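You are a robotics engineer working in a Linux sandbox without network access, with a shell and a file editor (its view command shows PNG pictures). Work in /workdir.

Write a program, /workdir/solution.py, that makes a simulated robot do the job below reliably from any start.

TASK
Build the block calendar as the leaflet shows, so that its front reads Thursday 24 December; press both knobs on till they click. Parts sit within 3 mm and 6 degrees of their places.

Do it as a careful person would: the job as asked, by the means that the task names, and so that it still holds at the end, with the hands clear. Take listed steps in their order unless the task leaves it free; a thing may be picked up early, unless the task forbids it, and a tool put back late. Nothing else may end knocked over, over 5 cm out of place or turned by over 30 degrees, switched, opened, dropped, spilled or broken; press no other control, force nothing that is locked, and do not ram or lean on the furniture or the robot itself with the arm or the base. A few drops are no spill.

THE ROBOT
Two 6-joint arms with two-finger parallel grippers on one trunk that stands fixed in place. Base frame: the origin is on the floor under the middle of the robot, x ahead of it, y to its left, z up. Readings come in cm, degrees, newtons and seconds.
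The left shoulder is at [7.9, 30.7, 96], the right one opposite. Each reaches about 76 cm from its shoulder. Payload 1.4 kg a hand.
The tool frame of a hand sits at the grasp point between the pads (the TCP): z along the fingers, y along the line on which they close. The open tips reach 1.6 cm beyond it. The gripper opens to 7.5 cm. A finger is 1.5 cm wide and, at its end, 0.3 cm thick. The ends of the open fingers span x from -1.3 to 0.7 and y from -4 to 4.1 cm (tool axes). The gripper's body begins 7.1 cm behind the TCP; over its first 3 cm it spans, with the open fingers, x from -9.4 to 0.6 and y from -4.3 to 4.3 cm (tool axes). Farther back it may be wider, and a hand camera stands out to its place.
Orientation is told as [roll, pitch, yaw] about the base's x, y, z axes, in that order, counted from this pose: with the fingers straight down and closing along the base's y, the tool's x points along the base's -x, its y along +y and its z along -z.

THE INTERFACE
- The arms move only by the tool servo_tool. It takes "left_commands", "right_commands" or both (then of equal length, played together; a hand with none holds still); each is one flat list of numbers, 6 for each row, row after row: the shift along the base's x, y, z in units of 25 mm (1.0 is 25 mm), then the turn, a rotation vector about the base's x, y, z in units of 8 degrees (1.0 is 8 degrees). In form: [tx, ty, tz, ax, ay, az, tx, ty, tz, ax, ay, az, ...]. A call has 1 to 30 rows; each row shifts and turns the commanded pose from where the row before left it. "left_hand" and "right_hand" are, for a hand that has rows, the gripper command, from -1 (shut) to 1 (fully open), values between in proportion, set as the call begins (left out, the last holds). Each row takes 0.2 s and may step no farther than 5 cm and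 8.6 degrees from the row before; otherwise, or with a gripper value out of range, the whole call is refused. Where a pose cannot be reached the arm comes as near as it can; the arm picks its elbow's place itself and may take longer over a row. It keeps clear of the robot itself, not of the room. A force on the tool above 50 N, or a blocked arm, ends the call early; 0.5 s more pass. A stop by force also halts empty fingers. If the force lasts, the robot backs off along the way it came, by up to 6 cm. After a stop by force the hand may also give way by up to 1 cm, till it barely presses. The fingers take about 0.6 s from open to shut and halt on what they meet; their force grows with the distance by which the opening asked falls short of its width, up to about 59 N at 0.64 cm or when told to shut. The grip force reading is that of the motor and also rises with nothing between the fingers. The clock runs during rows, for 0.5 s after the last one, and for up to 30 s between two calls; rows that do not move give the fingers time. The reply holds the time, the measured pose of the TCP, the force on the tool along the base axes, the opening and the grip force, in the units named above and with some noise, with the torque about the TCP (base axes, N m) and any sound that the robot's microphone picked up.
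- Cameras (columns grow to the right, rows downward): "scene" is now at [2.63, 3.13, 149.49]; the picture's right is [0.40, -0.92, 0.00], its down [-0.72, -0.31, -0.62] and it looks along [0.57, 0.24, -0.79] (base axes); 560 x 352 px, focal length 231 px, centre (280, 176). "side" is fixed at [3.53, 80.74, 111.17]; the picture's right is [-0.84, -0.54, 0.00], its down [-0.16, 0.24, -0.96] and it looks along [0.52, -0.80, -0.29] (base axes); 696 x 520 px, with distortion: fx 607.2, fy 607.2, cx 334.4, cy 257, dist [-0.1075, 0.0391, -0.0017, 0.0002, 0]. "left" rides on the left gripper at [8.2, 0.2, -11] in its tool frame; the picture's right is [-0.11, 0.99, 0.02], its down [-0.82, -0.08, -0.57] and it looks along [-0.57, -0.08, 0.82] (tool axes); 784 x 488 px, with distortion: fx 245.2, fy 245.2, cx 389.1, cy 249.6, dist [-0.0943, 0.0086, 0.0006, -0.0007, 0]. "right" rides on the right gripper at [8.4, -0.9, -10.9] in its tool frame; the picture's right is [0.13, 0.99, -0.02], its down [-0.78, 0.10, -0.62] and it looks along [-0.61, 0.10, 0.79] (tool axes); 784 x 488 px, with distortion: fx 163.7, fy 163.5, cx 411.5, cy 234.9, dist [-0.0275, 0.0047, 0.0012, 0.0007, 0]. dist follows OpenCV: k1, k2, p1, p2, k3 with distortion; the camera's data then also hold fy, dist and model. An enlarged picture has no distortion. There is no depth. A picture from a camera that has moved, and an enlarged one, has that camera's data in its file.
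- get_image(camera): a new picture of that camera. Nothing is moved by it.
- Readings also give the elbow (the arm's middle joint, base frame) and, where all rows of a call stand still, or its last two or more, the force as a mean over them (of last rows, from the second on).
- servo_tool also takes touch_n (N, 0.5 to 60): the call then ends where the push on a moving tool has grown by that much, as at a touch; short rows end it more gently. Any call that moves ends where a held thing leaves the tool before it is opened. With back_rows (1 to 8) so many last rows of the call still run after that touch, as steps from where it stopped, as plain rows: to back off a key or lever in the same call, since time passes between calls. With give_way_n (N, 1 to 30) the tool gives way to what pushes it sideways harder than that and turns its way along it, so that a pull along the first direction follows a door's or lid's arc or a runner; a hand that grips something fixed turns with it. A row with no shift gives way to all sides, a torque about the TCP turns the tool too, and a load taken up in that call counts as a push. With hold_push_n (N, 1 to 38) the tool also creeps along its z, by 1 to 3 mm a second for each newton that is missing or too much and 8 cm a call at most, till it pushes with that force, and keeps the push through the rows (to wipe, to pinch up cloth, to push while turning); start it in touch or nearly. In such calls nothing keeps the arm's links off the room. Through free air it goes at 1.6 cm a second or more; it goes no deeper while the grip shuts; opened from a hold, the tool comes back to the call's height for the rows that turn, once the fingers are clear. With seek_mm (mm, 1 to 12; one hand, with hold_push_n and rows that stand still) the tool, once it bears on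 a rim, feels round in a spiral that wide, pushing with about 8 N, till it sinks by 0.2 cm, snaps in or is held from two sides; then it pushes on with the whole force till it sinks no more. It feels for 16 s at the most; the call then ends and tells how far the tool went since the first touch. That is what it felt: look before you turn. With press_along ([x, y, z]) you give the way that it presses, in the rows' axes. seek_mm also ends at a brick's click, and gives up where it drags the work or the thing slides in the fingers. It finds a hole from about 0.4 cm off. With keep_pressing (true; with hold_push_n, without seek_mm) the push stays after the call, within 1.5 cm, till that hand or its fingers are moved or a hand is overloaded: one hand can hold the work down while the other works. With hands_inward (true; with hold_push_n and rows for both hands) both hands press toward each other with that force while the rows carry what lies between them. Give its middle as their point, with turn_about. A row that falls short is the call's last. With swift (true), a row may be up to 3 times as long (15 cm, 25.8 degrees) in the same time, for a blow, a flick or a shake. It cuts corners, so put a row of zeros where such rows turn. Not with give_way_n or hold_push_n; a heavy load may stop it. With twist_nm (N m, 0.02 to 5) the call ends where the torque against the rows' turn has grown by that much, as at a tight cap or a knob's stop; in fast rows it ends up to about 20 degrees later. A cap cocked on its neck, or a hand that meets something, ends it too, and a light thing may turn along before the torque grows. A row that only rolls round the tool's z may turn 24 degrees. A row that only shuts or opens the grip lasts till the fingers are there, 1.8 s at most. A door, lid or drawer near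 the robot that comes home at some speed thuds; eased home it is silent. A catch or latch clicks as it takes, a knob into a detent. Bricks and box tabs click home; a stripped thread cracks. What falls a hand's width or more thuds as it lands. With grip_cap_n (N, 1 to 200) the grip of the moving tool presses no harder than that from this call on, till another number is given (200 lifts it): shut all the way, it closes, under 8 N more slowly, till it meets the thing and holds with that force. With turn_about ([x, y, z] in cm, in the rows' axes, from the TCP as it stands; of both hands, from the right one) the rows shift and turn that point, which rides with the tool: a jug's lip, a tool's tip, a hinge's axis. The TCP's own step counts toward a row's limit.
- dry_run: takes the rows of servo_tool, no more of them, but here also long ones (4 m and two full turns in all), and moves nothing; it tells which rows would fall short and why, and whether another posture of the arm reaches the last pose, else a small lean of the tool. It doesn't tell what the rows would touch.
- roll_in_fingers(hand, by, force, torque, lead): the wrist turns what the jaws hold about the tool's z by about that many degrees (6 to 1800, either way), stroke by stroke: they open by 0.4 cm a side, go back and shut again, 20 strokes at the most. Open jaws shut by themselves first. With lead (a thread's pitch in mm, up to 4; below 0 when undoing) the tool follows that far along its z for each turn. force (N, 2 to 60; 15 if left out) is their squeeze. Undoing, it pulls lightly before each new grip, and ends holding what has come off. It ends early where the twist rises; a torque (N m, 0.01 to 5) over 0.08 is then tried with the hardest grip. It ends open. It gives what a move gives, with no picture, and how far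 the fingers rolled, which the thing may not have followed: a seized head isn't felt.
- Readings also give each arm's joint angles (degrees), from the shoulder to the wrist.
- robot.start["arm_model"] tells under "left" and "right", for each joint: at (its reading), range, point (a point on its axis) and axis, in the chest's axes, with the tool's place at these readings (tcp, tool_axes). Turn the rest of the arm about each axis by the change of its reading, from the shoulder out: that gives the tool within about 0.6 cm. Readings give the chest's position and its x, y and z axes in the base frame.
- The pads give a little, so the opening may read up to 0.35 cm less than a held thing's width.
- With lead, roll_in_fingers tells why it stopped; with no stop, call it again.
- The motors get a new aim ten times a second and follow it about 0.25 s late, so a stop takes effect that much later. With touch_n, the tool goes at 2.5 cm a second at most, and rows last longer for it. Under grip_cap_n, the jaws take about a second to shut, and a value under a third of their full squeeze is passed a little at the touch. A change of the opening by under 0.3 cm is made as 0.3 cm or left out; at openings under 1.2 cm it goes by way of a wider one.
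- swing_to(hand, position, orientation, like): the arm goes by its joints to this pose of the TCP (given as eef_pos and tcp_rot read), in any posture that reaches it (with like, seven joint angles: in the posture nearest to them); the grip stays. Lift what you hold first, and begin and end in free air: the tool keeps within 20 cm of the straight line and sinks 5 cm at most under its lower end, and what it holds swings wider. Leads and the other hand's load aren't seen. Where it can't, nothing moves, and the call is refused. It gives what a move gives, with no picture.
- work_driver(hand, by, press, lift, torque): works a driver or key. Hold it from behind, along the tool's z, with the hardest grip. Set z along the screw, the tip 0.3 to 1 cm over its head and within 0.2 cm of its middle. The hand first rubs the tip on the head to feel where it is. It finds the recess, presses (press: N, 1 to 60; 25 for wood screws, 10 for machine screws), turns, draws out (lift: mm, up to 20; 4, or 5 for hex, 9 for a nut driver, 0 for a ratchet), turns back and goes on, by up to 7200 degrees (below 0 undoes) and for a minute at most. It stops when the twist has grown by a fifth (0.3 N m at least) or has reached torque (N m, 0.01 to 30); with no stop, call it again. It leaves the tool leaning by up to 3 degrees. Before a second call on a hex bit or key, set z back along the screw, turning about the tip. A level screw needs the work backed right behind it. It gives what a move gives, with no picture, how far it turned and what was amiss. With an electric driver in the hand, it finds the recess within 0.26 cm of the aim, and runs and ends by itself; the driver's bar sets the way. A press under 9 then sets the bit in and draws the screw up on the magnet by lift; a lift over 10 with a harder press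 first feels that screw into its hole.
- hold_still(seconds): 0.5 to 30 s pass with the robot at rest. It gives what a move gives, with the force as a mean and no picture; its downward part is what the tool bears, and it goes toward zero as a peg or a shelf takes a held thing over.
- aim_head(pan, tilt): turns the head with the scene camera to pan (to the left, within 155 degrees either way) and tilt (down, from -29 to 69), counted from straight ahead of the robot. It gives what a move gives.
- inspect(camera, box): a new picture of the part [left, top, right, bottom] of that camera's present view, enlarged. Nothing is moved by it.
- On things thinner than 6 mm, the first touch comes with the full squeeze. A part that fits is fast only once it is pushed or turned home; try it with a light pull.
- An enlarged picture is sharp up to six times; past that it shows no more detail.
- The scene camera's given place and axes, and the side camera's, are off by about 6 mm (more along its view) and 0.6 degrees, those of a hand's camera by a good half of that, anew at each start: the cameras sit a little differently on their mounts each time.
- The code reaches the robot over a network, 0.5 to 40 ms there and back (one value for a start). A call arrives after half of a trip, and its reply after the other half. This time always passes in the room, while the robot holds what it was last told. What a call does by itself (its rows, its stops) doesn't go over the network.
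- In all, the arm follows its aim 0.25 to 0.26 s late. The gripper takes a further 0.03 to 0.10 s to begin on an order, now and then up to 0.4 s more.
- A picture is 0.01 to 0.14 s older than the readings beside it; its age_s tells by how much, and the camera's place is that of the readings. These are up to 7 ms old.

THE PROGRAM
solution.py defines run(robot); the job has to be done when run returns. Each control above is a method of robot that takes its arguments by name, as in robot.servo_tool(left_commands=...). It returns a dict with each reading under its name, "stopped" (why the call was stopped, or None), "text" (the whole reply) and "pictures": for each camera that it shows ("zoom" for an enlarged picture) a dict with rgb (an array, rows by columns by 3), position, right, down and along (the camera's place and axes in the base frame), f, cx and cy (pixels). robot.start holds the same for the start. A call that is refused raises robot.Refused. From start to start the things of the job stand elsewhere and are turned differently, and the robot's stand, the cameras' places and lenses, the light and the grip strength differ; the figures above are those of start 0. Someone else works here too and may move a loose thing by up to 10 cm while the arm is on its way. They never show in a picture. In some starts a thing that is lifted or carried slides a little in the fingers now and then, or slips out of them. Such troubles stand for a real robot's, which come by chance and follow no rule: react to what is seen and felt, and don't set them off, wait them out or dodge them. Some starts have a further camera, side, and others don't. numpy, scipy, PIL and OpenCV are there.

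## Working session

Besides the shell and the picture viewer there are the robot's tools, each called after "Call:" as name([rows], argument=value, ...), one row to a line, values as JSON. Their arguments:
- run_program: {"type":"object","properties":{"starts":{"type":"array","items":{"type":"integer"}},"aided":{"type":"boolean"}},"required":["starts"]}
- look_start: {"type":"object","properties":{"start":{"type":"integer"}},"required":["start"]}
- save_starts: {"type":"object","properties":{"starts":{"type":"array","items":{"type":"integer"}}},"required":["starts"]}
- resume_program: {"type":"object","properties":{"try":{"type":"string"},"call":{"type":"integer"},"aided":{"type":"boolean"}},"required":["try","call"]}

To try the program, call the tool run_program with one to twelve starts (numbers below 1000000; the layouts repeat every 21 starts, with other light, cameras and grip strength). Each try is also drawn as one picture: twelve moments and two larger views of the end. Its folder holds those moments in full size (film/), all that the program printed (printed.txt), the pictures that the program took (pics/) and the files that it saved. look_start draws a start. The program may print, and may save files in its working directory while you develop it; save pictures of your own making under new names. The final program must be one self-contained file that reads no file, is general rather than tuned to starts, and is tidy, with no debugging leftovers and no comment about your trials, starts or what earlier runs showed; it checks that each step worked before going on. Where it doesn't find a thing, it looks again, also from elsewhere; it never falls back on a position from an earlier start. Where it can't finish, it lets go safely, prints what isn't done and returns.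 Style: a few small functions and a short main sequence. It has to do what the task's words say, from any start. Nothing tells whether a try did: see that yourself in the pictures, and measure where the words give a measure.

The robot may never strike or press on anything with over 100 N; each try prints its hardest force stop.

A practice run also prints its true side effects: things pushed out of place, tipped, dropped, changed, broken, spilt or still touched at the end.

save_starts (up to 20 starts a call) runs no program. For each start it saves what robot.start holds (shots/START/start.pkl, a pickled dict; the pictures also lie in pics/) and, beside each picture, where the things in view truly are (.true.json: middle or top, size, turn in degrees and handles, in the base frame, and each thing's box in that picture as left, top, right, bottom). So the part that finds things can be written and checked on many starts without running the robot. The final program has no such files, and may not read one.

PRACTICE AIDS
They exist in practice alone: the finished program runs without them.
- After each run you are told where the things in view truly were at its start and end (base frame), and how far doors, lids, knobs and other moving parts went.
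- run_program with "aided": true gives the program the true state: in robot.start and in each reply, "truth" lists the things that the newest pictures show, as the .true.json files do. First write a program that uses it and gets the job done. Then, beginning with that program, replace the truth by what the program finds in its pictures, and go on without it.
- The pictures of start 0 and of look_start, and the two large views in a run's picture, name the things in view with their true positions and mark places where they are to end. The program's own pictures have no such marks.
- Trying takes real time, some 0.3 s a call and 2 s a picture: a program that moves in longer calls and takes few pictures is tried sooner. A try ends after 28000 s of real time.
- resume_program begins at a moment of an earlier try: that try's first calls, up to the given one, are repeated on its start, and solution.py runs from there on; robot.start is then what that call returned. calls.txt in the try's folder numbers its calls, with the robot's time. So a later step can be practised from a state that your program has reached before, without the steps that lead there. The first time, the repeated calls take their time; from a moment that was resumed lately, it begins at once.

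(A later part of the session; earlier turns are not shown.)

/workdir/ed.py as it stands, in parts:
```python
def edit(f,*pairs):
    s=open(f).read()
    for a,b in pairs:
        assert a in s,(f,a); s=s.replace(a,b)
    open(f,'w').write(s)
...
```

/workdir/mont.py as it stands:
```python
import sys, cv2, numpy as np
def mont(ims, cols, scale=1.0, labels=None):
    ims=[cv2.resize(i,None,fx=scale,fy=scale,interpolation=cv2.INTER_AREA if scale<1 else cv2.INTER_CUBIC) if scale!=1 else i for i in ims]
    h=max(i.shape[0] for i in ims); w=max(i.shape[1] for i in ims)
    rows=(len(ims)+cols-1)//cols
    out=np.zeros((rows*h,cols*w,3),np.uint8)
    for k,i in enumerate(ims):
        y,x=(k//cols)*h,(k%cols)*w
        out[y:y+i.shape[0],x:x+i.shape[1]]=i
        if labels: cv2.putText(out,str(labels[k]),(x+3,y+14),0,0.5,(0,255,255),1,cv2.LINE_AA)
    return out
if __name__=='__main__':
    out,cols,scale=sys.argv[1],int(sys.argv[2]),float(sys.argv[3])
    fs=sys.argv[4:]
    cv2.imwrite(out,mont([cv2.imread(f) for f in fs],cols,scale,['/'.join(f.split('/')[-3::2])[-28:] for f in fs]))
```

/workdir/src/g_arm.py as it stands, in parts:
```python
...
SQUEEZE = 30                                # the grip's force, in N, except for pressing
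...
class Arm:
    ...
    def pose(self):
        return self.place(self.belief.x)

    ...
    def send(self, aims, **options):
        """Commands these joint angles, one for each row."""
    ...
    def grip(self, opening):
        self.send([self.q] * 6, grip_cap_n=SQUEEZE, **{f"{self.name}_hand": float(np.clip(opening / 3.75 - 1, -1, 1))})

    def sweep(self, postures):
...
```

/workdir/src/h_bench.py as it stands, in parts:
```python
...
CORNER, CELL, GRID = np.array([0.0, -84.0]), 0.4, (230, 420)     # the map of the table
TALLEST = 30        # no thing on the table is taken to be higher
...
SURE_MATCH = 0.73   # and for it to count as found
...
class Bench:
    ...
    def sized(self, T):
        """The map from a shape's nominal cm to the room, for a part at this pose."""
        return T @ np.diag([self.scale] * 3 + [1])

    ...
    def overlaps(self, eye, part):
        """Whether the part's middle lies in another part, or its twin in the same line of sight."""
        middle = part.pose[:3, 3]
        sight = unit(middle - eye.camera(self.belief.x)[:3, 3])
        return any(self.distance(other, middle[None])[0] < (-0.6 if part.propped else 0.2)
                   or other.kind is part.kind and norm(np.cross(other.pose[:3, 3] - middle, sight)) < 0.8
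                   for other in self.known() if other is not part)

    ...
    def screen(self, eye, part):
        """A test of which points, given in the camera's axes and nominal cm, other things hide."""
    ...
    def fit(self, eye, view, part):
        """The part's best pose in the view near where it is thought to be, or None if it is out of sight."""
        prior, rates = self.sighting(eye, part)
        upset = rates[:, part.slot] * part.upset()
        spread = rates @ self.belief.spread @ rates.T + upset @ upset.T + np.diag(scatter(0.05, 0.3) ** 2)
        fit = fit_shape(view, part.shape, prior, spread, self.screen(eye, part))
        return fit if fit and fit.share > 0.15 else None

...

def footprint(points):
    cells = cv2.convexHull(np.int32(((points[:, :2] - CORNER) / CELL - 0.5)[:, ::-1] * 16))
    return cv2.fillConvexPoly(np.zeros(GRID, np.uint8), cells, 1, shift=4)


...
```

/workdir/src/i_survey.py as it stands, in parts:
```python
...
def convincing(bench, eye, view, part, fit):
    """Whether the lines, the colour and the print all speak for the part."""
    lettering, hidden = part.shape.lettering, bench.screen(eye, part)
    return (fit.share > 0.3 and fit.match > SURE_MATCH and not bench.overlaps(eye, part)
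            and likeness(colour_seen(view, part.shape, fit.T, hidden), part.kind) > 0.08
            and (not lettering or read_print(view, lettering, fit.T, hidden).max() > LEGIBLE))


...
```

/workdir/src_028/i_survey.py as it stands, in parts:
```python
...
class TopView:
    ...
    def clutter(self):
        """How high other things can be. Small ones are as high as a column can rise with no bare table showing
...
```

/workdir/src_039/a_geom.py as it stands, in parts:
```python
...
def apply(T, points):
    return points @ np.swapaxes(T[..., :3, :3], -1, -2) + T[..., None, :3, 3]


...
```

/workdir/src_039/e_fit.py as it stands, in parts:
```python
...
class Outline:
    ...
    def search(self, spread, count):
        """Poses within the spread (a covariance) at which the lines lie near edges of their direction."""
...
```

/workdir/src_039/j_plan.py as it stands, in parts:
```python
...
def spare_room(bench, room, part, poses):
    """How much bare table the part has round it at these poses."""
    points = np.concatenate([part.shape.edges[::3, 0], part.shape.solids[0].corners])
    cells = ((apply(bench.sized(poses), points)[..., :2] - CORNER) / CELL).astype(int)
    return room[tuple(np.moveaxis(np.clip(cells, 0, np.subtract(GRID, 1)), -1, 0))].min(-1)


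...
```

View /workdir/tmp/a.png

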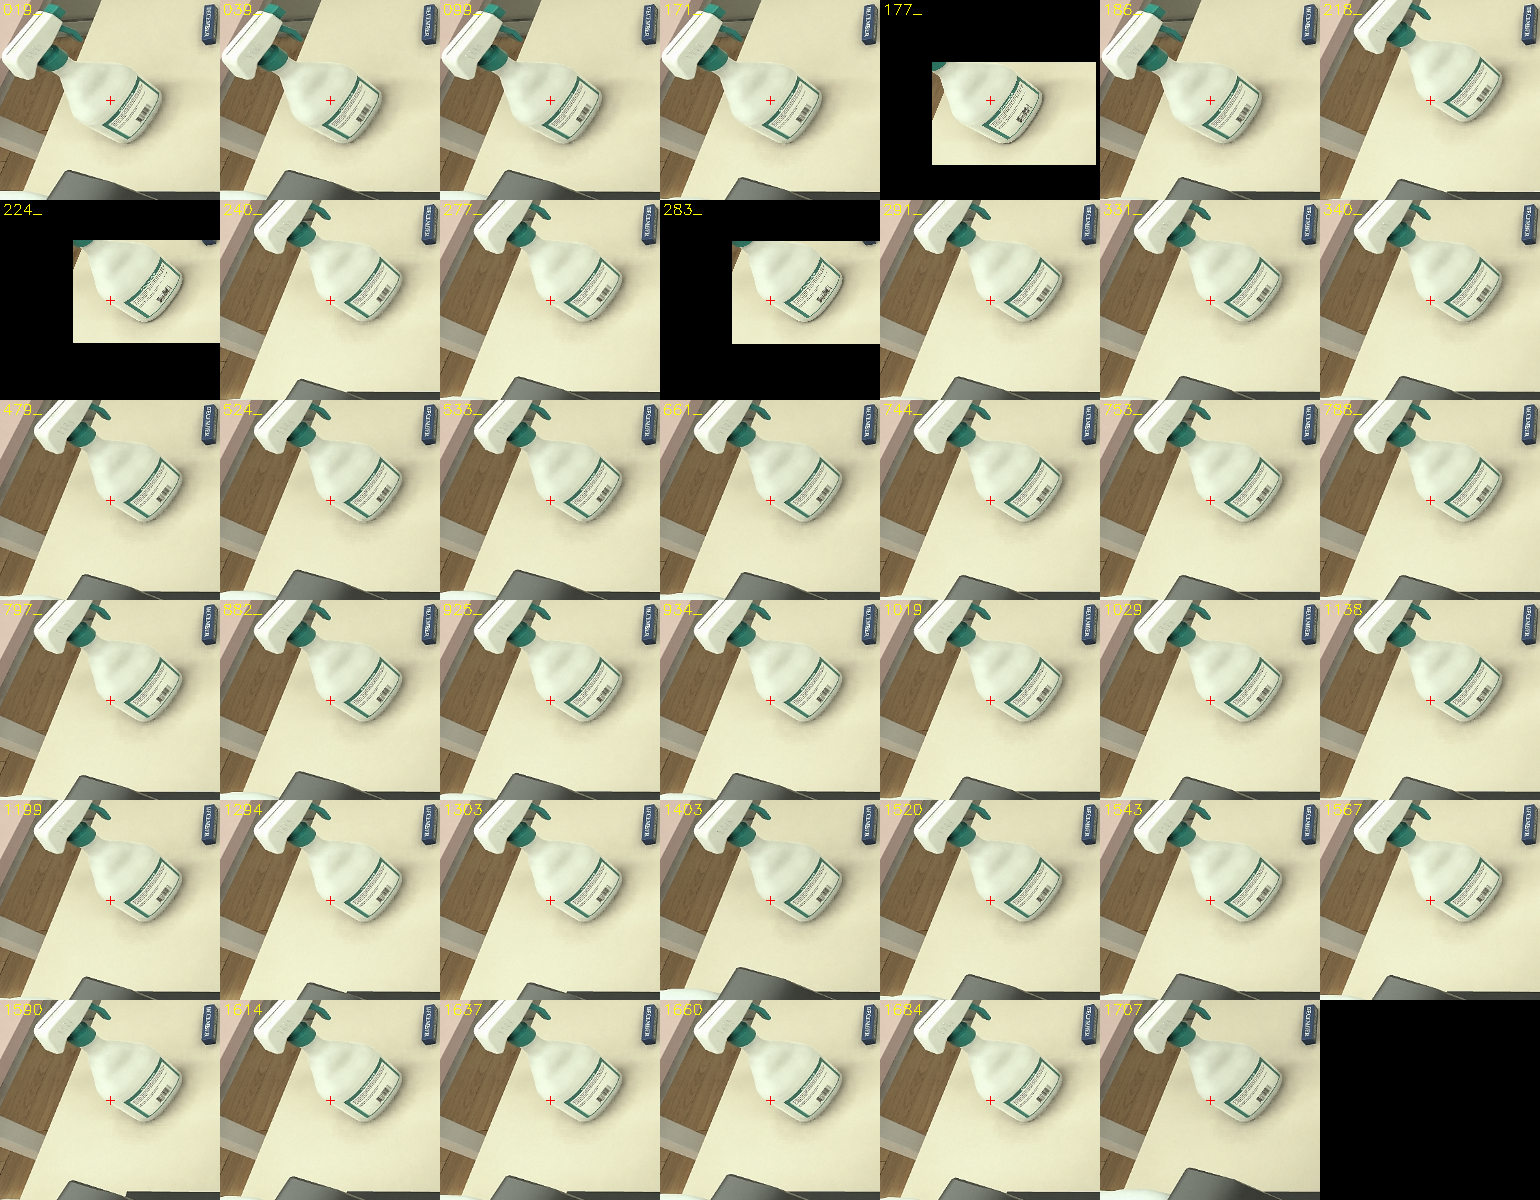

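```bash
cd /workdir && grep -n "^>\|Setback\|recognise\|!!" runs/042_start38/log.txt | sed -n 18,50p | cut -c1-200; awk '$1>=115 && $1<=185' runs/042_start38/moves.txt; grep -n "186_\|218_" runs/042_start38/calls.txt | head
```

```text
40:> free_hands [] call 67 t=57
41:> survey ['post'] call 70 t=59
53:> plan_part ['post'] 0.5s at [48.55 13.36 77.53] up [ 0. -0.  1.] left q [19. 52. 72. 51. 95. 47.] tilt 8.0 home
54:> pick ['post'] call 93 t=70
62:> seat ['left'] call 110 t=84
65:Setback: DROP post
66:> free_hands [] call 116 t=92
67:> put_down ['left'] call 118 t=94
78:    recognise l post 1 NOT FOUND
79:> survey ['post'] call 135 t=107
91:    recognise s plinth 6 [30.68  1.39 74.76] up [-0.  0.  1.]
93:    recognise s post 6 [29.9  52.68 77.45] up [0. 0. 1.]
94:> plan_part ['post'] 1.3s at [29.9  52.68 77.45] up [0. 0. 1.] left q [-72.  39. 124.  23.  45.  81.] tilt 45.0 to [44.6 16.2] up [0. 0. 1.] yaw 150.0 tilt 45.0
95:> pick ['post'] call 171 t=129
98:    recognise l post 1 NOT FOUND
99:Setback: the post does not lie as it did
100:> free_hands [] call 176 t=136
101:> survey ['post'] call 179 t=139
112:    recognise s post 6 NOT FOUND
114:    recognise s post 6 propped [20.85 19.76 75.45] up [ 1.   -0.01  0.  ]
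115:> plan_part ['post'] -> None
116:> drag ['post'] call 220 t=186
122:> survey ['post'] call 233 t=199
134:    recognise s post 6 [22.52 18.32 74.8 ] up [ 1.  0. -0.]
135:> plan_part ['post'] -> None
136:> drag ['post'] call 268 t=221
142:> survey ['post'] call 284 t=237
154:    recognise s post 6 [28.35 13.67 74.45] up [1. 0. 0.]
155:> plan_part ['post'] 1.0s at [28.35 13.67 74.45] up [1. 0. 0.] left q [ 35.  21. 137.  14.  77. -58.] tilt 15.0 to [43.  5.] up [ 1. -0.  0.] yaw -31.0 tilt 15.0
156:> pick ['post'] call 315 t=252
163:> put_down ['left'] call 328 t=264
171:> plan_part ['post'] 0.9s at [43.06  5.   74.2 ] up [ 1. -0. -0.] left q [ 27.  37. 125. -21.  67. -25.] tilt 45.0 to [44.2 15.8] up [0. 0. 1.] yaw -120.0 tilt 45.0
172:> pick ['post'] call 341 t=275
115 l 6 p [28.6  13.66 85.21] F [-0.5  0.7 -0.5] lead [-0.2 -0.1  0.1 -0.1 -0.   0. ] w 6.19
116 l 6 p [28.68 13.58 90.04] F [ 0.5  0.3 -2.1] lead [-0.  -1.1 -0.6  0.9  0.  -0. ] w 6.19
118 l 6 p [28.72 13.26 90.04] F [-0.5  0.6 -0.4] lead [-0.1 -0.   0.1 -0.2 -0.  -0.2] w 0.82
119 l 6 p [36.22 18.1  83.79] F [-2.1  0.1  0.9] lead [-0.3  0.6  0.3 -1.4  0.6 -0.4] w 0.02
123 l 4 p [36.13 18.32 79.84] F [ 0.5 -0.3  1. ] lead [-0.   1.   0.1 -0.3 -0.3 -0.3] w 0.02
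124 l 1 p [36.06 18.21 79.41] F [-4.3  2.5  0.8] lead [ 0.1  0.7 -0.2 -0.7  0.2  0.1] w 0.02
125 l 1 p [36.38 18.18 79.22] F [ 0.2 -0.1  1.7] lead [-0.1  1.4  0.2  0.  -0.1 -0.2] w 0.02
126 l 1 p [35.99 18.21 78.69] F [-2.9  1.9  1.4] lead [-0.1  0.5 -0.4 -0.1 -0.2 -0.2] w 0.02
127 l 1 p [36.24 18.28 78.3 ] F [ 2.  -0.9  1. ] lead [-0.1  0.7  0.7 -0.7 -0.1 -0.2] w 0.02
128 l 1 p [36.1  18.2  77.85] F [ 0.2 -0.4  0.7] lead [ 0.1  1.  -0.  -0.   0.1  0.3] w 0.02
129 l 1 p [36.08 18.23 77.88] F [-0.6  0.4 -0.1] lead [ 0.   0.   0.1 -0.2 -0.  -0.1] w 0.02
130 l 6 p [36.12 18.25 77.88] F [ 0.1 -0.  -0.4] lead [ 0.1  0.  -0.   0.1  0.   0.1] w 1.42
131 l 6 p [36.06 18.33 80.04] F [ 0.  -0.1 -1.7] lead [-0.1 -0.6 -0.2  0.3 -0.1 -0.3] w 1.42
132 l 4 p [35.99 18.29 83.57] F [ 0.   0.1 -2.3] lead [-0.1 -0.8 -0.4  0.2  0.1  0. ] w 1.42
136 l 25 p [  9.13  46.21 111.85] F [1.  1.7 3.2] lead [-0.7 -0.1  0.5  0.6 -0.7 -0. ] w 1.42
172 l 6 p [  9.19  46.13 111.83] F [ 1.  -0.5 -0.3] lead [ 0.2 -0.  -0.  -0.1 -0.2 -0. ] w 3.02
173 l 22 p [29.61 54.41 84.71] F [-0.8  0.9  5. ] lead [1.6 1.  1.5 0.9 4.2 0.5] w 3.05
178 l 5 p [28.54 52.92 86.52] F [-0.1  1.9 -2.7] lead [-1.  -1.4 -1.7 -0.4 -4.  -0.5] w 3.02
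180 l 21 p [  9.05  46.57 111.92] F [0.1 1.1 0.4] lead [-1.4 -0.2 -0.5  0.3 -0.5 -1.5] w 3.02
```

```bash
cd /workdir && sed -n 79,99p runs/042_start38/log.txt | cut -c1-170; sed -n 114,120p runs/042_start38/calls.txt; rm -f tmp/*.png; d=runs/042_start38; v=$(sed -n 92p $d/log.txt | awk '{print substr($1,2)}'); python3 mont.py tmp/a.png 2 1.2 $d/v0138.jpg $d/v0$v.jpg
```

```text
> survey ['post'] call 135 t=107
      v137 s plinth      False m0.27 sh1.00 chi13 [ 1.64 -0.25  0.01] [-0.  -0.9 -1.6]
      v138 s post        True m0.92 sh1.00 chi0 [ 0.09 -0.07 -0.03] [ 0.  -0.1 -0.1]
      v139 s red cube    True m0.93 sh1.00 chi0 [ 0.02 -0.02 -0.09] [-0.1 -0.  -0. ]
      v140 s green cube  True m0.95 sh1.00 chi0 [-0.    0.02 -0.13] [0.1 0.1 0.1]
      v141 s weekday bar True m0.93 sh1.00 chi0 [-0.01 -0.   -0.03] [-0.  0.  0.]
      v142 s rail        True m0.95 sh1.00 chi0 [-0.   -0.    0.01] [ 0.  0. -0.]
      v143 s knob        True m0.93 sh1.00 chi0 [-0.01 -0.01  0.57] [ 0.  -1.6 -2.5]
      v144 s knob        True m0.97 sh1.00 chi0 [-0.01 -0.07  0.71] [ 0.1 -0.1 -0.1]
      v145 s month bar   True m0.95 sh1.00 chi0 [-0.02 -0.    0.04] [ 0.  -0.  -0.1]
      v146 s post holder True m0.90 sh1.00 chi1 [-0.17  0.16  0.15] [-0.1 -0.1  0. ]
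      v155 s plinth      True m0.94 sh1.00 chi0 [-0.01 -0.04 -0.09] [-0.  -0.6 -1. ]
    recognise s plinth 6 [30.68  1.39 74.76] up [-0.  0.  1.]
      v161 s post        True m0.73 sh1.00 chi0 [ 0.03 -0.    0.02] [-0.  -3.  -4.7]
    recognise s post 6 [29.9  52.68 77.45] up [0. 0. 1.]
> plan_part ['post'] 1.3s at [29.9  52.68 77.45] up [0. 0. 1.] left q [-72.  39. 124.  23.  45.  81.] tilt 45.0 to [44.6 16.2] up [0. 0. 1.] yaw 150.0 tilt 45.0
> pick ['post'] call 171 t=129
      v174 l month bar   False m0.11 sh1.00 chi17 [ 1.2  -0.72 -0.06] [1.4 1.9 6. ]
      v175 l post        False m0.23 sh0.55 chi9 [ 0.97 -1.49 -0.22] [ 1.  -0.3 -4.8]
    recognise l post 1 NOT FOUND
Setback: the post does not lie as it did
114 101.0 s servo_tool
115 102.7 s servo_tool
116 104.4 s servo_tool
117 106.0 s hold_still
118 107.8 s servo_tool
119 110.1 s servo_tool
120 110.2 s inspect
```

View /workdir/tmp/a.png

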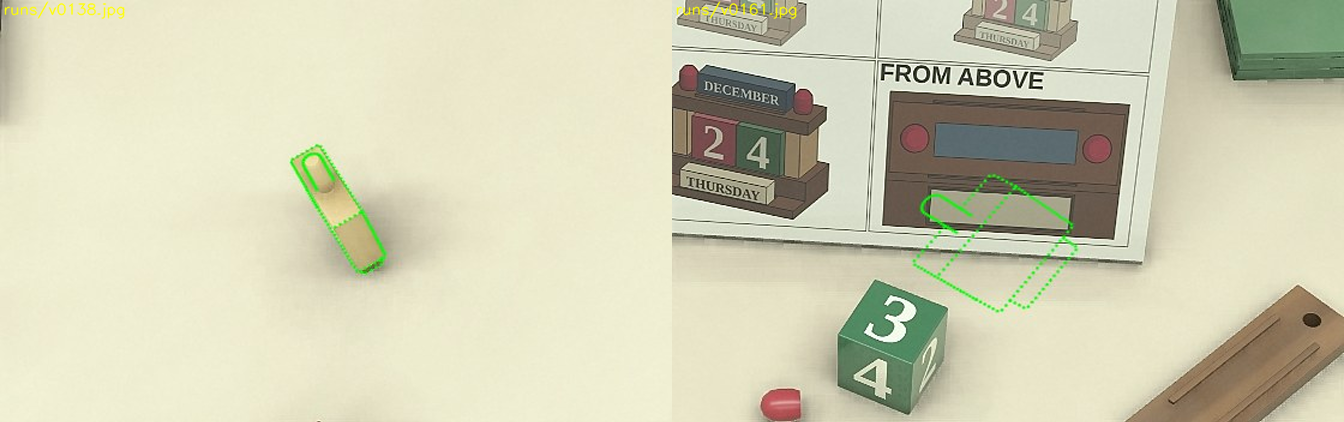

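```bash
cd /workdir && cat > exp/recstat.py <<'E'
import glob,re,sys,collections,numpy as np
rows=collections.defaultdict(list)
for f in sorted(sum([glob.glob(f'runs/{p}_start*/log.txt') for p in sys.argv[1:]],[])):
    L=open(f).read().split('\n')
    for i,l in enumerate(L):
        m=re.match(r"    recognise (\w) (.*?) \d+ (propped )?\[(.*?)\]",l)
        if m:
            k=re.search(r"v(\d+).* m(\S+) sh(\S+)",L[i-1])
            rows[('s' if m.group(1)=='s' else 'h',m.group(2))].append((float(k.group(2)),float(k.group(3)),f[5:8]+'/'+f.split('start')[1].split('/')[0],k.group(1),' '.join(m.group(4).split()),m.group(3) or ''))
for k,v in sorted(rows.items()):
    v.sort(); print(k,len(v),np.percentile([a[0] for a in v],(5,25,50)).round(2))
    for a in v:
        if a[0]<.815: print('     ',*a)
E
python3 exp/recstat.py 032 038 039 041 042
```

```text
('h', 'green cube') 1 [0.85 0.85 0.85]
('h', 'knob') 214 [0.85 0.9  0.93]
      0.74 1.0 032/15 702 38.27 3. 74.46 
      0.74 1.0 042/30 1357 17.14 -2.21 75.58 
      0.75 1.0 042/30 1291 17.18 -2.32 75.58 
      0.75 1.0 042/30 1572 17.16 -2.42 75.59 
      0.76 1.0 042/31 1544 43.76 28.59 74.78 
      0.77 1.0 042/31 1525 44.34 28.58 74.78 
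('h', 'month bar') 1 [0.96 0.96 0.96]
('h', 'plinth') 5 [0.88 0.9  0.92]
('h', 'post') 1 [0.86 0.86 0.86]
('h', 'red cube') 2 [0.84 0.86 0.88]
('s', 'green cube') 58 [0.86 0.9  0.94]
('s', 'knob') 112 [0.76 0.91 0.94]
      0.74 1.0 042/30 1247 28.6 0.89 84.14 propped 
      0.75 0.57 041/31 1403 32.81 13.17 74.71 
      0.75 0.6 041/31 1338 32.99 13.23 74.76 
      0.75 1.0 042/30 1312 31.21 0.93 77.97 propped 
      0.76 0.6 041/31 1272 33. 13.23 74.72 
      0.76 0.82 042/31 930 33.31 12.91 74.74 
      0.76 1.0 042/30 1378 28.78 0.78 83.97 propped 
      0.76 1.0 042/30 1593 28.54 0.87 84.23 propped 
      0.77 0.57 041/31 1206 32.78 13.16 74.53 
      0.77 0.57 041/31 1535 32.77 13.16 74.7 
      0.77 0.62 041/31 1468 32.99 13.23 74.93 
      0.77 1.0 042/30 1529 28.46 0.83 84.39 propped 
      0.78 0.57 041/31 1072 32.77 13.16 74.54 
      0.78 0.57 041/31 1139 32.77 13.17 74.53 
      0.81 1.0 042/30 1454 28.69 0.95 83.92 propped 
('s', 'month bar') 48 [0.88 0.94 0.95]
('s', 'plinth') 56 [0.84 0.9  0.92]
      0.79 0.36 042/44 1114 81.36 31.85 76.15 
      0.8 0.35 042/44 1167 81.09 31.72 76.11 
('s', 'post') 118 [0.86 0.89 0.91]
      0.73 1.0 042/38 161 29.9 52.68 77.45 
      0.76 1.0 042/38 210 20.85 19.76 75.45 propped 
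('s', 'post holder') 43 [0.79 0.84 0.88]
      0.77 1.0 032/24 31 55.57 44.18 74.68 
      0.77 1.0 038/30 26 50.75 15.02 75.92 
      0.79 1.0 032/23 26 43.72 55.04 75.74 
      0.8 1.0 032/11 27 65.58 30.47 74.76 
      0.8 1.0 032/34 26 62.8 22.48 75.38 
      0.8 1.0 038/37 26 60.1 6.12 75.46 
      0.81 1.0 032/25 31 48.29 43.07 75. 
      0.81 1.0 039/36 26 47.76 41.39 75.12 
('s', 'rail') 55 [0.87 0.89 0.9 ]
      0.77 1.0 042/44 995 74.16 30.17 75.51 
('s', 'red cube') 59 [0.87 0.92 0.94]
('s', 'weekday bar') 51 [0.82 0.86 0.89]
      0.75 1.0 042/30 712 20.93 2.97 75.84 
      0.76 1.0 039/45 37 46.1 -12.53 74.63 
```

```bash
cd /workdir && python3 - <<'E'
from ed import *
edit('src/g_arm.py',("""        self.send([self.q] * 6, grip_cap_n=SQUEEZE, **{f"{self.name}_hand": float(np.clip(opening / 3.75 - 1, -1, 1))})
""","""        rows = [self.q] * int(4 + abs(opening - self.opening))
        self.send(rows, grip_cap_n=SQUEEZE, **{f"{self.name}_hand": float(np.clip(opening / 3.75 - 1, -1, 1))})
"""))
edit('src/i_survey.py',('''    """Whether the lines, the colour and the print all speak for the part."""
    lettering, hidden = part.shape.lettering, bench.screen(eye, part)
    return (fit.share > 0.3 and fit.match > SURE_MATCH and not bench.overlaps(eye, part)
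''','''    """Whether the lines, the colour and the print all speak for the part. Labels and leaflets can feign one."""
    lettering, hidden = part.shape.lettering, bench.screen(eye, part)
    amid_things = bench.clutter[cells_of(part.pose[:3, 3])] == TALLEST
    return (fit.share > 0.3 and fit.match > SURE_MATCH + 0.11 * amid_things and not bench.overlaps(eye, part)
'''))
edit('src/h_bench.py',('''def footprint(points):''','''def cells_of(points):
    cells = np.clip(((points[..., :2] - CORNER) / CELL).astype(np.int32), 0, np.subtract(GRID, 1))
    return cells[..., 0], cells[..., 1]


def footprint(points):'''))
edit('src/j_plan.py',('''    cells = ((apply(bench.sized(poses), points)[..., :2] - CORNER) / CELL).astype(int)
    return room[tuple(np.moveaxis(np.clip(cells, 0, np.subtract(GRID, 1)), -1, 0))].min(-1)
''','''    return room[cells_of(apply(bench.sized(poses), points))].min(-1)
'''))
E
grep -n "^>\|Setback\|recognise\|!!\|post  \|in place\|lower" runs/042_start44/log.txt | sed -n 18,130p | cut -c1-170
```

```text
27:> pick ['plinth'] call 46 t=38
32:> put_down ['left'] call 59 t=51
36:   lower -0.06 in 7 calls [ 0.05 -0.16]
39:> free_hands [] call 74 t=62
40:> survey ['post'] call 77 t=63
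42:      v80 s post        True m0.92 sh1.00 chi0 [ 0.13 -0.05 -0.31] [-0.1  0.4  0.6]
43:      v81 s post        True m0.91 sh1.00 chi0 [ 0.13 -0.03 -0.19] [-0.1 -0.1 -0.1]
52:> plan_part ['post'] 0.6s at [32.1  33.32 79.16] up [-0.  0.  1.] left q [-15.  17. 127.  36.  90.  48.] tilt 0.0 home
53:> pick ['post'] call 98 t=74
56:      v102 l post        True m0.92 sh1.00 chi0 [-0.02 -0.01 -0.05] [-0.2 -0.2  0.4]
57:      v104 l post        True m0.94 sh1.00 chi0 [ 0.05 -0.   -0.01] [-0.2 -0.   0.2]
58:      v106 l post        True m0.92 sh1.00 chi1 [0.05 0.05 0.03] [-0.1 -0.1 -0.1]
59:      v110 l post        True m0.92 sh0.94 chi0 [-0.    0.01 -0.04] [-0.1 -0.2 -0.1]
60:> seat ['left'] call 110 t=84
61:      v112 l post        True m0.91 sh0.94 chi0 [ 0.    0.   -0.04] [ 0.  0. -0.]
63:Setback: DROP post
64:> free_hands [] call 116 t=93
65:> put_down ['left'] call 118 t=95
68:      v121 l post        False m0.02 sh0.70 chi1 [-0.    0.05 -0.  ] [ 1.5  0.  -0. ]
69:      v122 l post        False m0.24 sh0.75 chi1 [ 0.03 -0.14  0.05] [-3.1 -1.1  0.1]
70:      v122 l post        False m0.20 sh0.79 chi1 [ 0.03 -0.29  0.04] [-1.2 -1.   0.2]
71:      v122 l post        False m0.08 sh0.34 chi0 [0.   0.15 0.01] [-1.2 -0.2 -0.3]
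72:   lower -1.22 in 6 calls [-0.09 -0.02]
74:      v133 l post        False m0.01 sh0.88 chi0 [ 0.04  0.   -0.  ] [-0. -0.  0.]
75:    recognise l post 1 NOT FOUND
76:> survey ['post'] call 135 t=109
78:      v138 s post        True m0.91 sh1.00 chi0 [ 0.14 -0.03 -0.2 ] [-0.1 -0.1 -0. ]
87:    recognise s post 6 NOT FOUND
88:      v161 s post        True m0.89 sh1.00 chi5 [-0.08 -0.54 -2.14] [  7.1 -11.7  -8.3]
89:    recognise s post 6 propped [33.63  7.25 82.04] up [ 0.   -0.15  0.99]
90:> plan_part ['post'] 0.6s at [33.63  7.25 82.04] up [ 0.   -0.15  0.99] left q [44. 35. 93. 52. 99. -3.] tilt 9.0 home
91:> pick ['post'] call 170 t=132
95:      v174 l post        True m0.95 sh0.96 chi0 [ 0.08 -0.15  0.34] [-0.2  0.1 -0.3]
96:      v176 l post        True m0.92 sh0.96 chi0 [ 0.01 -0.03  0.01] [-0.   0.1 -0.1]
97:      v178 l post        True m0.91 sh0.96 chi4 [-0.19  0.02  0.  ] [-0.  -0.1  0.1]
98:      v184 l post        True m0.93 sh0.94 chi1 [-0.02  0.05 -0.07] [ 0.  -0.9 -0.6]
99:> seat ['left'] call 184 t=143
100:      v186 l post        True m0.91 sh0.94 chi0 [-0.    0.   -0.03] [ 0.  -0.  -0.1]
103:      v188 l post        True m0.91 sh0.94 chi0 [-0.    0.   -0.02] [ 0.1 -0.  -0. ]
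106:      v189 l post        True m0.91 sh0.94 chi0 [ 0.    0.   -0.02] [-0. -0. -0.]
109:      v191 l post        True m0.88 sh0.94 chi0 [-0.   -0.   -0.01] [-0.   0.  -0.1]
112:      v192 l post        True m0.87 sh0.94 chi0 [-0.    0.   -0.01] [-0. -0.  0.]
115:      v196 l post        True m0.90 sh0.94 chi0 [ 0.  0. -0.] [ 0. -0.  0.]
117:   lower -0.05 in 8 calls [-0.07  0.07]
121:      v208 l post        True m0.95 sh0.87 chi0 [-0.03 -0.04 -0.1 ] [-0.3 -0.2  0.1]
122:   in place? True post [-0.05 -0.03  0.03] [ 0.  -0.3 -0.1]
123:> free_hands [] call 208 t=161
124:> survey ['post'] call 211 t=163
126:      v213 s post        True m0.91 sh0.92 chi0 [ 0.01 -0.   -0.06] [ 0.  -0.5  0. ]
127:      v214 s post        True m0.91 sh1.00 chi0 [ 0.09 -0.02 -0.13] [-0.1 -0.   0. ]
136:> plan_part ['post'] 0.6s at [34.34 53.17 79.  ] up [0. 0. 1.] left q [-34.  36.  99.  46.  90. -54.] tilt 0.0 home
137:> pick ['post'] call 231 t=172
141:      v235 l post        True m0.89 sh1.00 chi1 [-0.09  0.02 -0.07] [0.3 0.3 0. ]
142:      v237 l post        True m0.88 sh1.00 chi1 [-0.06  0.08 -0.02] [ 0.2 -0.   0.4]
143:      v239 l post        True m0.86 sh1.00 chi0 [-0.05  0.02  0.  ] [0.1 0.1 0.3]
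144:      v246 l post        True m0.89 sh0.93 chi0 [ 0.01  0.06 -0.05] [0.  0.3 0.6]
145:> seat ['left'] call 246 t=185
146:      v248 l post        True m0.91 sh0.94 chi40 [ 0.03 -0.33  0.46] [-1.8 -0.3 -0.4]
148:      v249 l post        True m0.95 sh1.00 chi0 [-0.01  0.07 -0.04] [ 0.3 -0.1 -0.1]
149:Setback: the left arm does not reach
150:> free_hands [] call 251 t=195
151:> put_down ['left'] call 253 t=198
154:      v256 l post        False m0.02 sh0.63 chi4 [-0.01  0.3   0.03] [-1.8 -0.1  0.2]
155:      v257 l post        False m0.12 sh0.76 chi0 [0.02 0.   0.04] [ 0.3 -0.7 -0. ]
156:      v257 l post        False m0.07 sh0.54 chi0 [-0.    0.04  0.01] [ 1.8  0.1 -0.4]
157:      v257 l post        False m0.25 sh0.41 chi7 [ 0.02 -0.9   0.1 ] [-26.9  -0.1   1.2]
158:   lower -0.94 in 5 calls [-0.03  0.04]
160:      v267 l post        False m0.01 sh0.84 chi0 [-0.03  0.    0.  ] [-0.   0.  -0.1]
161:    recognise l post 1 NOT FOUND
162:> survey ['post'] call 269 t=213
164:      v271 s post        True m0.91 sh0.92 chi0 [ 0.02 -0.03 -0.06] [ 0.  -0.3  0. ]
173:    recognise s post 6 NOT FOUND
174:      v297 s post        True m0.89 sh1.00 chi9 [-0.86 -0.54 -3.39] [6.8 2.8 6.9]
175:    recognise s post 6 propped [43.82 11.16 82.24] up [0.52 0.11 0.85]
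176:> plan_part ['post'] 0.6s at [43.82 11.16 82.24] up [0.52 0.11 0.85] left q [ 34.  28. 104.  27. 115.  37.] tilt 32.0 home
177:> pick ['post'] call 306 t=254
181:      v311 l post        False m0.35 sh0.90 chi41 [ 0.01 -2.49  2.8 ] [0.7 0.6 0.8]
182:    recognise l post 1 NOT FOUND
183:    recognise l post 1 propped NOT FOUND
184:Setback: the post does not lie as it did
185:> free_hands [] call 313 t=268
186:> survey ['post'] call 316 t=272
188:      v319 s post        True m0.88 sh0.92 chi1 [ 0.05 -0.07 -0.05] [-0.7 -0.4 -0.2]
197:    recognise s post 6 NOT FOUND
198:      v343 s post        True m0.89 sh1.00 chi12 [-0.19 -0.33  3.83] [ 1.2  7.7 13.5]
199:    recognise s post 6 propped [27.48 10.25 82.22] up [-0.01 -0.02  1.  ]
200:> plan_part ['post'] 0.9s at [27.48 10.25 82.22] up [-0.01 -0.02  1.  ] left q [ 35.  14. 123.  43.  91.  79.] tilt 1.0 to [37.4 17.8] up [0. 0. 1.] yaw 150.0 tilt 0.
201:> pick ['post'] call 352 t=301
202:  !! 354 servo_tool None ['heard: thud']
206:      v356 l post        True m0.89 sh0.72 chi5 [-0.22 -0.55  1.77] [ 0.7  0.6 -0.2]
207:      v358 l post        True m0.88 sh0.77 chi0 [-0.04  0.01  0.08] [ 0.3  0.3 -0.3]
208:      v360 l post        True m0.90 sh0.78 chi0 [ 0.02 -0.01  0.02] [ 0.   0.  -0.1]
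209:      v364 l post        True m0.90 sh0.81 chi0 [-0.01  0.03 -0.04] [-0.  -0.5 -0.6]
210:> put_down ['left'] call 364 t=314
214:      v367 l post        True m0.90 sh0.81 chi0 [-0.    0.01  0.06] [ 0.7 -0.   0. ]
215:   lower 0.02 in 5 calls [-0.08 -0.08]
217:      v377 l post        True m0.88 sh1.00 chi0 [ 0.05  0.04 -0.06] [-0.  -0.1  0.3]
218:> plan_part ['post'] 0.6s at [37.34 17.82 78.94] up [ 0. -0.  1.] left q [ 22.  34. 102.  44.  90.  -8.] tilt 0.0 home
219:> pick ['post'] call 377 t=327
223:      v381 l post        True m0.92 sh1.00 chi1 [ 0.12  0.01 -0.05] [-0.1  0.3 -0.4]
224:      v383 l post        True m0.93 sh1.00 chi0 [ 0.01  0.02 -0.02] [-0.   0.  -0.1]
225:      v385 l post        True m0.91 sh1.00 chi1 [-0.07  0.   -0.01] [-0.  -0.  -0.1]
226:      v389 l post        True m0.91 sh0.94 chi0 [ 0.    0.01 -0.07] [-0.1  0.  -0. ]
227:> seat ['left'] call 389 t=338
228:      v391 l post        True m0.91 sh0.94 chi0 [ 0.   -0.   -0.03] [-0.1 -0.  -0. ]
230:      v392 l post        True m0.57 sh1.00 chi26 [ 0.32  0.07 -0.  ] [2.4 3.6 3.7]
232:      v393 l post        True m0.93 sh0.94 chi0 [ 0.   -0.01  0.  ] [ 0.1  0.  -0. ]
233:      v393 l post        True m0.63 sh1.00 chi0 [ 0.05 -0.06  0.05] [0.1 0.3 0.3]
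236:      v394 l post        True m0.93 sh0.94 chi0 [ 0. -0.  0.] [ 0.  0. -0.]
237:      v394 l post        True m0.62 sh1.00 chi0 [ 0.02 -0.04  0.03] [0.  0.4 0.5]
240:      v396 l post        True m0.94 sh0.94 chi0 [0.   0.   0.01] [ 0.1  0.1 -0.1]
241:      v396 l post        True m0.62 sh0.50 chi12 [0.17 0.16 0.11] [-2.8  1.8  1.9]
244:      v397 l post        True m0.94 sh0.94 chi0 [ 0.   -0.    0.01] [ 0.1  0.1 -0.1]
```

```bash
cd /workdir && rm -f tmp/*.png; d=runs/042_start44; grep -n '!!' $d/log.txt | head; python3 mont.py tmp/a.png 3 0.7 $d/v0249.jpg $d/v0271.jpg $d/v0297.jpg $d/v0311.jpg $d/v0319.jpg $d/v0356.jpg;  awk '$1>=246 && $1<=270' $d/moves.txt | head -8
```

```text
202:  !! 354 servo_tool None ['heard: thud']
247 l 22 p [36.63  2.5  92.91] F [-3.6  2.7 -1.9] lead [-0.1  0.9 -0.3  0.2 -0.5 -0. ] w 4.35
250 l 5 p [36.53  5.   93.12] F [ 2.4 -1.4 -0.6] lead [ 0.4 -1.3  0.7 -0.5 -0.2  0. ] w 4.35
251 l 6 p [36.55  5.11 93.1 ] F [ 0.8 -0.8 -0. ] lead [ 0.1  0.3 -0.5  0.3  0.   0. ] w 6.35
253 l 6 p [36.67  5.08 92.97] F [ 0.2 -0.4 -0.4] lead [ 0.1  0.  -0.   0.1  0.   0. ] w 0.99
254 l 14 p [29.27 26.57 85.93] F [ 2.4  0.5 -0.2] lead [ 0.2 -0.5  1.1 -1.1 -0.5  0.7] w 0.0
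258 l 5 p [29.07 26.1  81.78] F [1.3 1.9 2.8] lead [ 0.   0.6  0.3 -0.3 -0.5  0.1] w 0.0
259 l 1 p [29.13 26.3  81.36] F [-0.6 -0.2  2. ] lead [-0.1  0.6  0.6 -0.7 -0.4 -0.5] w 0.0
260 l 1 p [29.17 26.13 80.94] F [-0.3  0.2  1.7] lead [ 0.   0.8  0.4 -0.3 -0.5 -0.4] w 0.0
```

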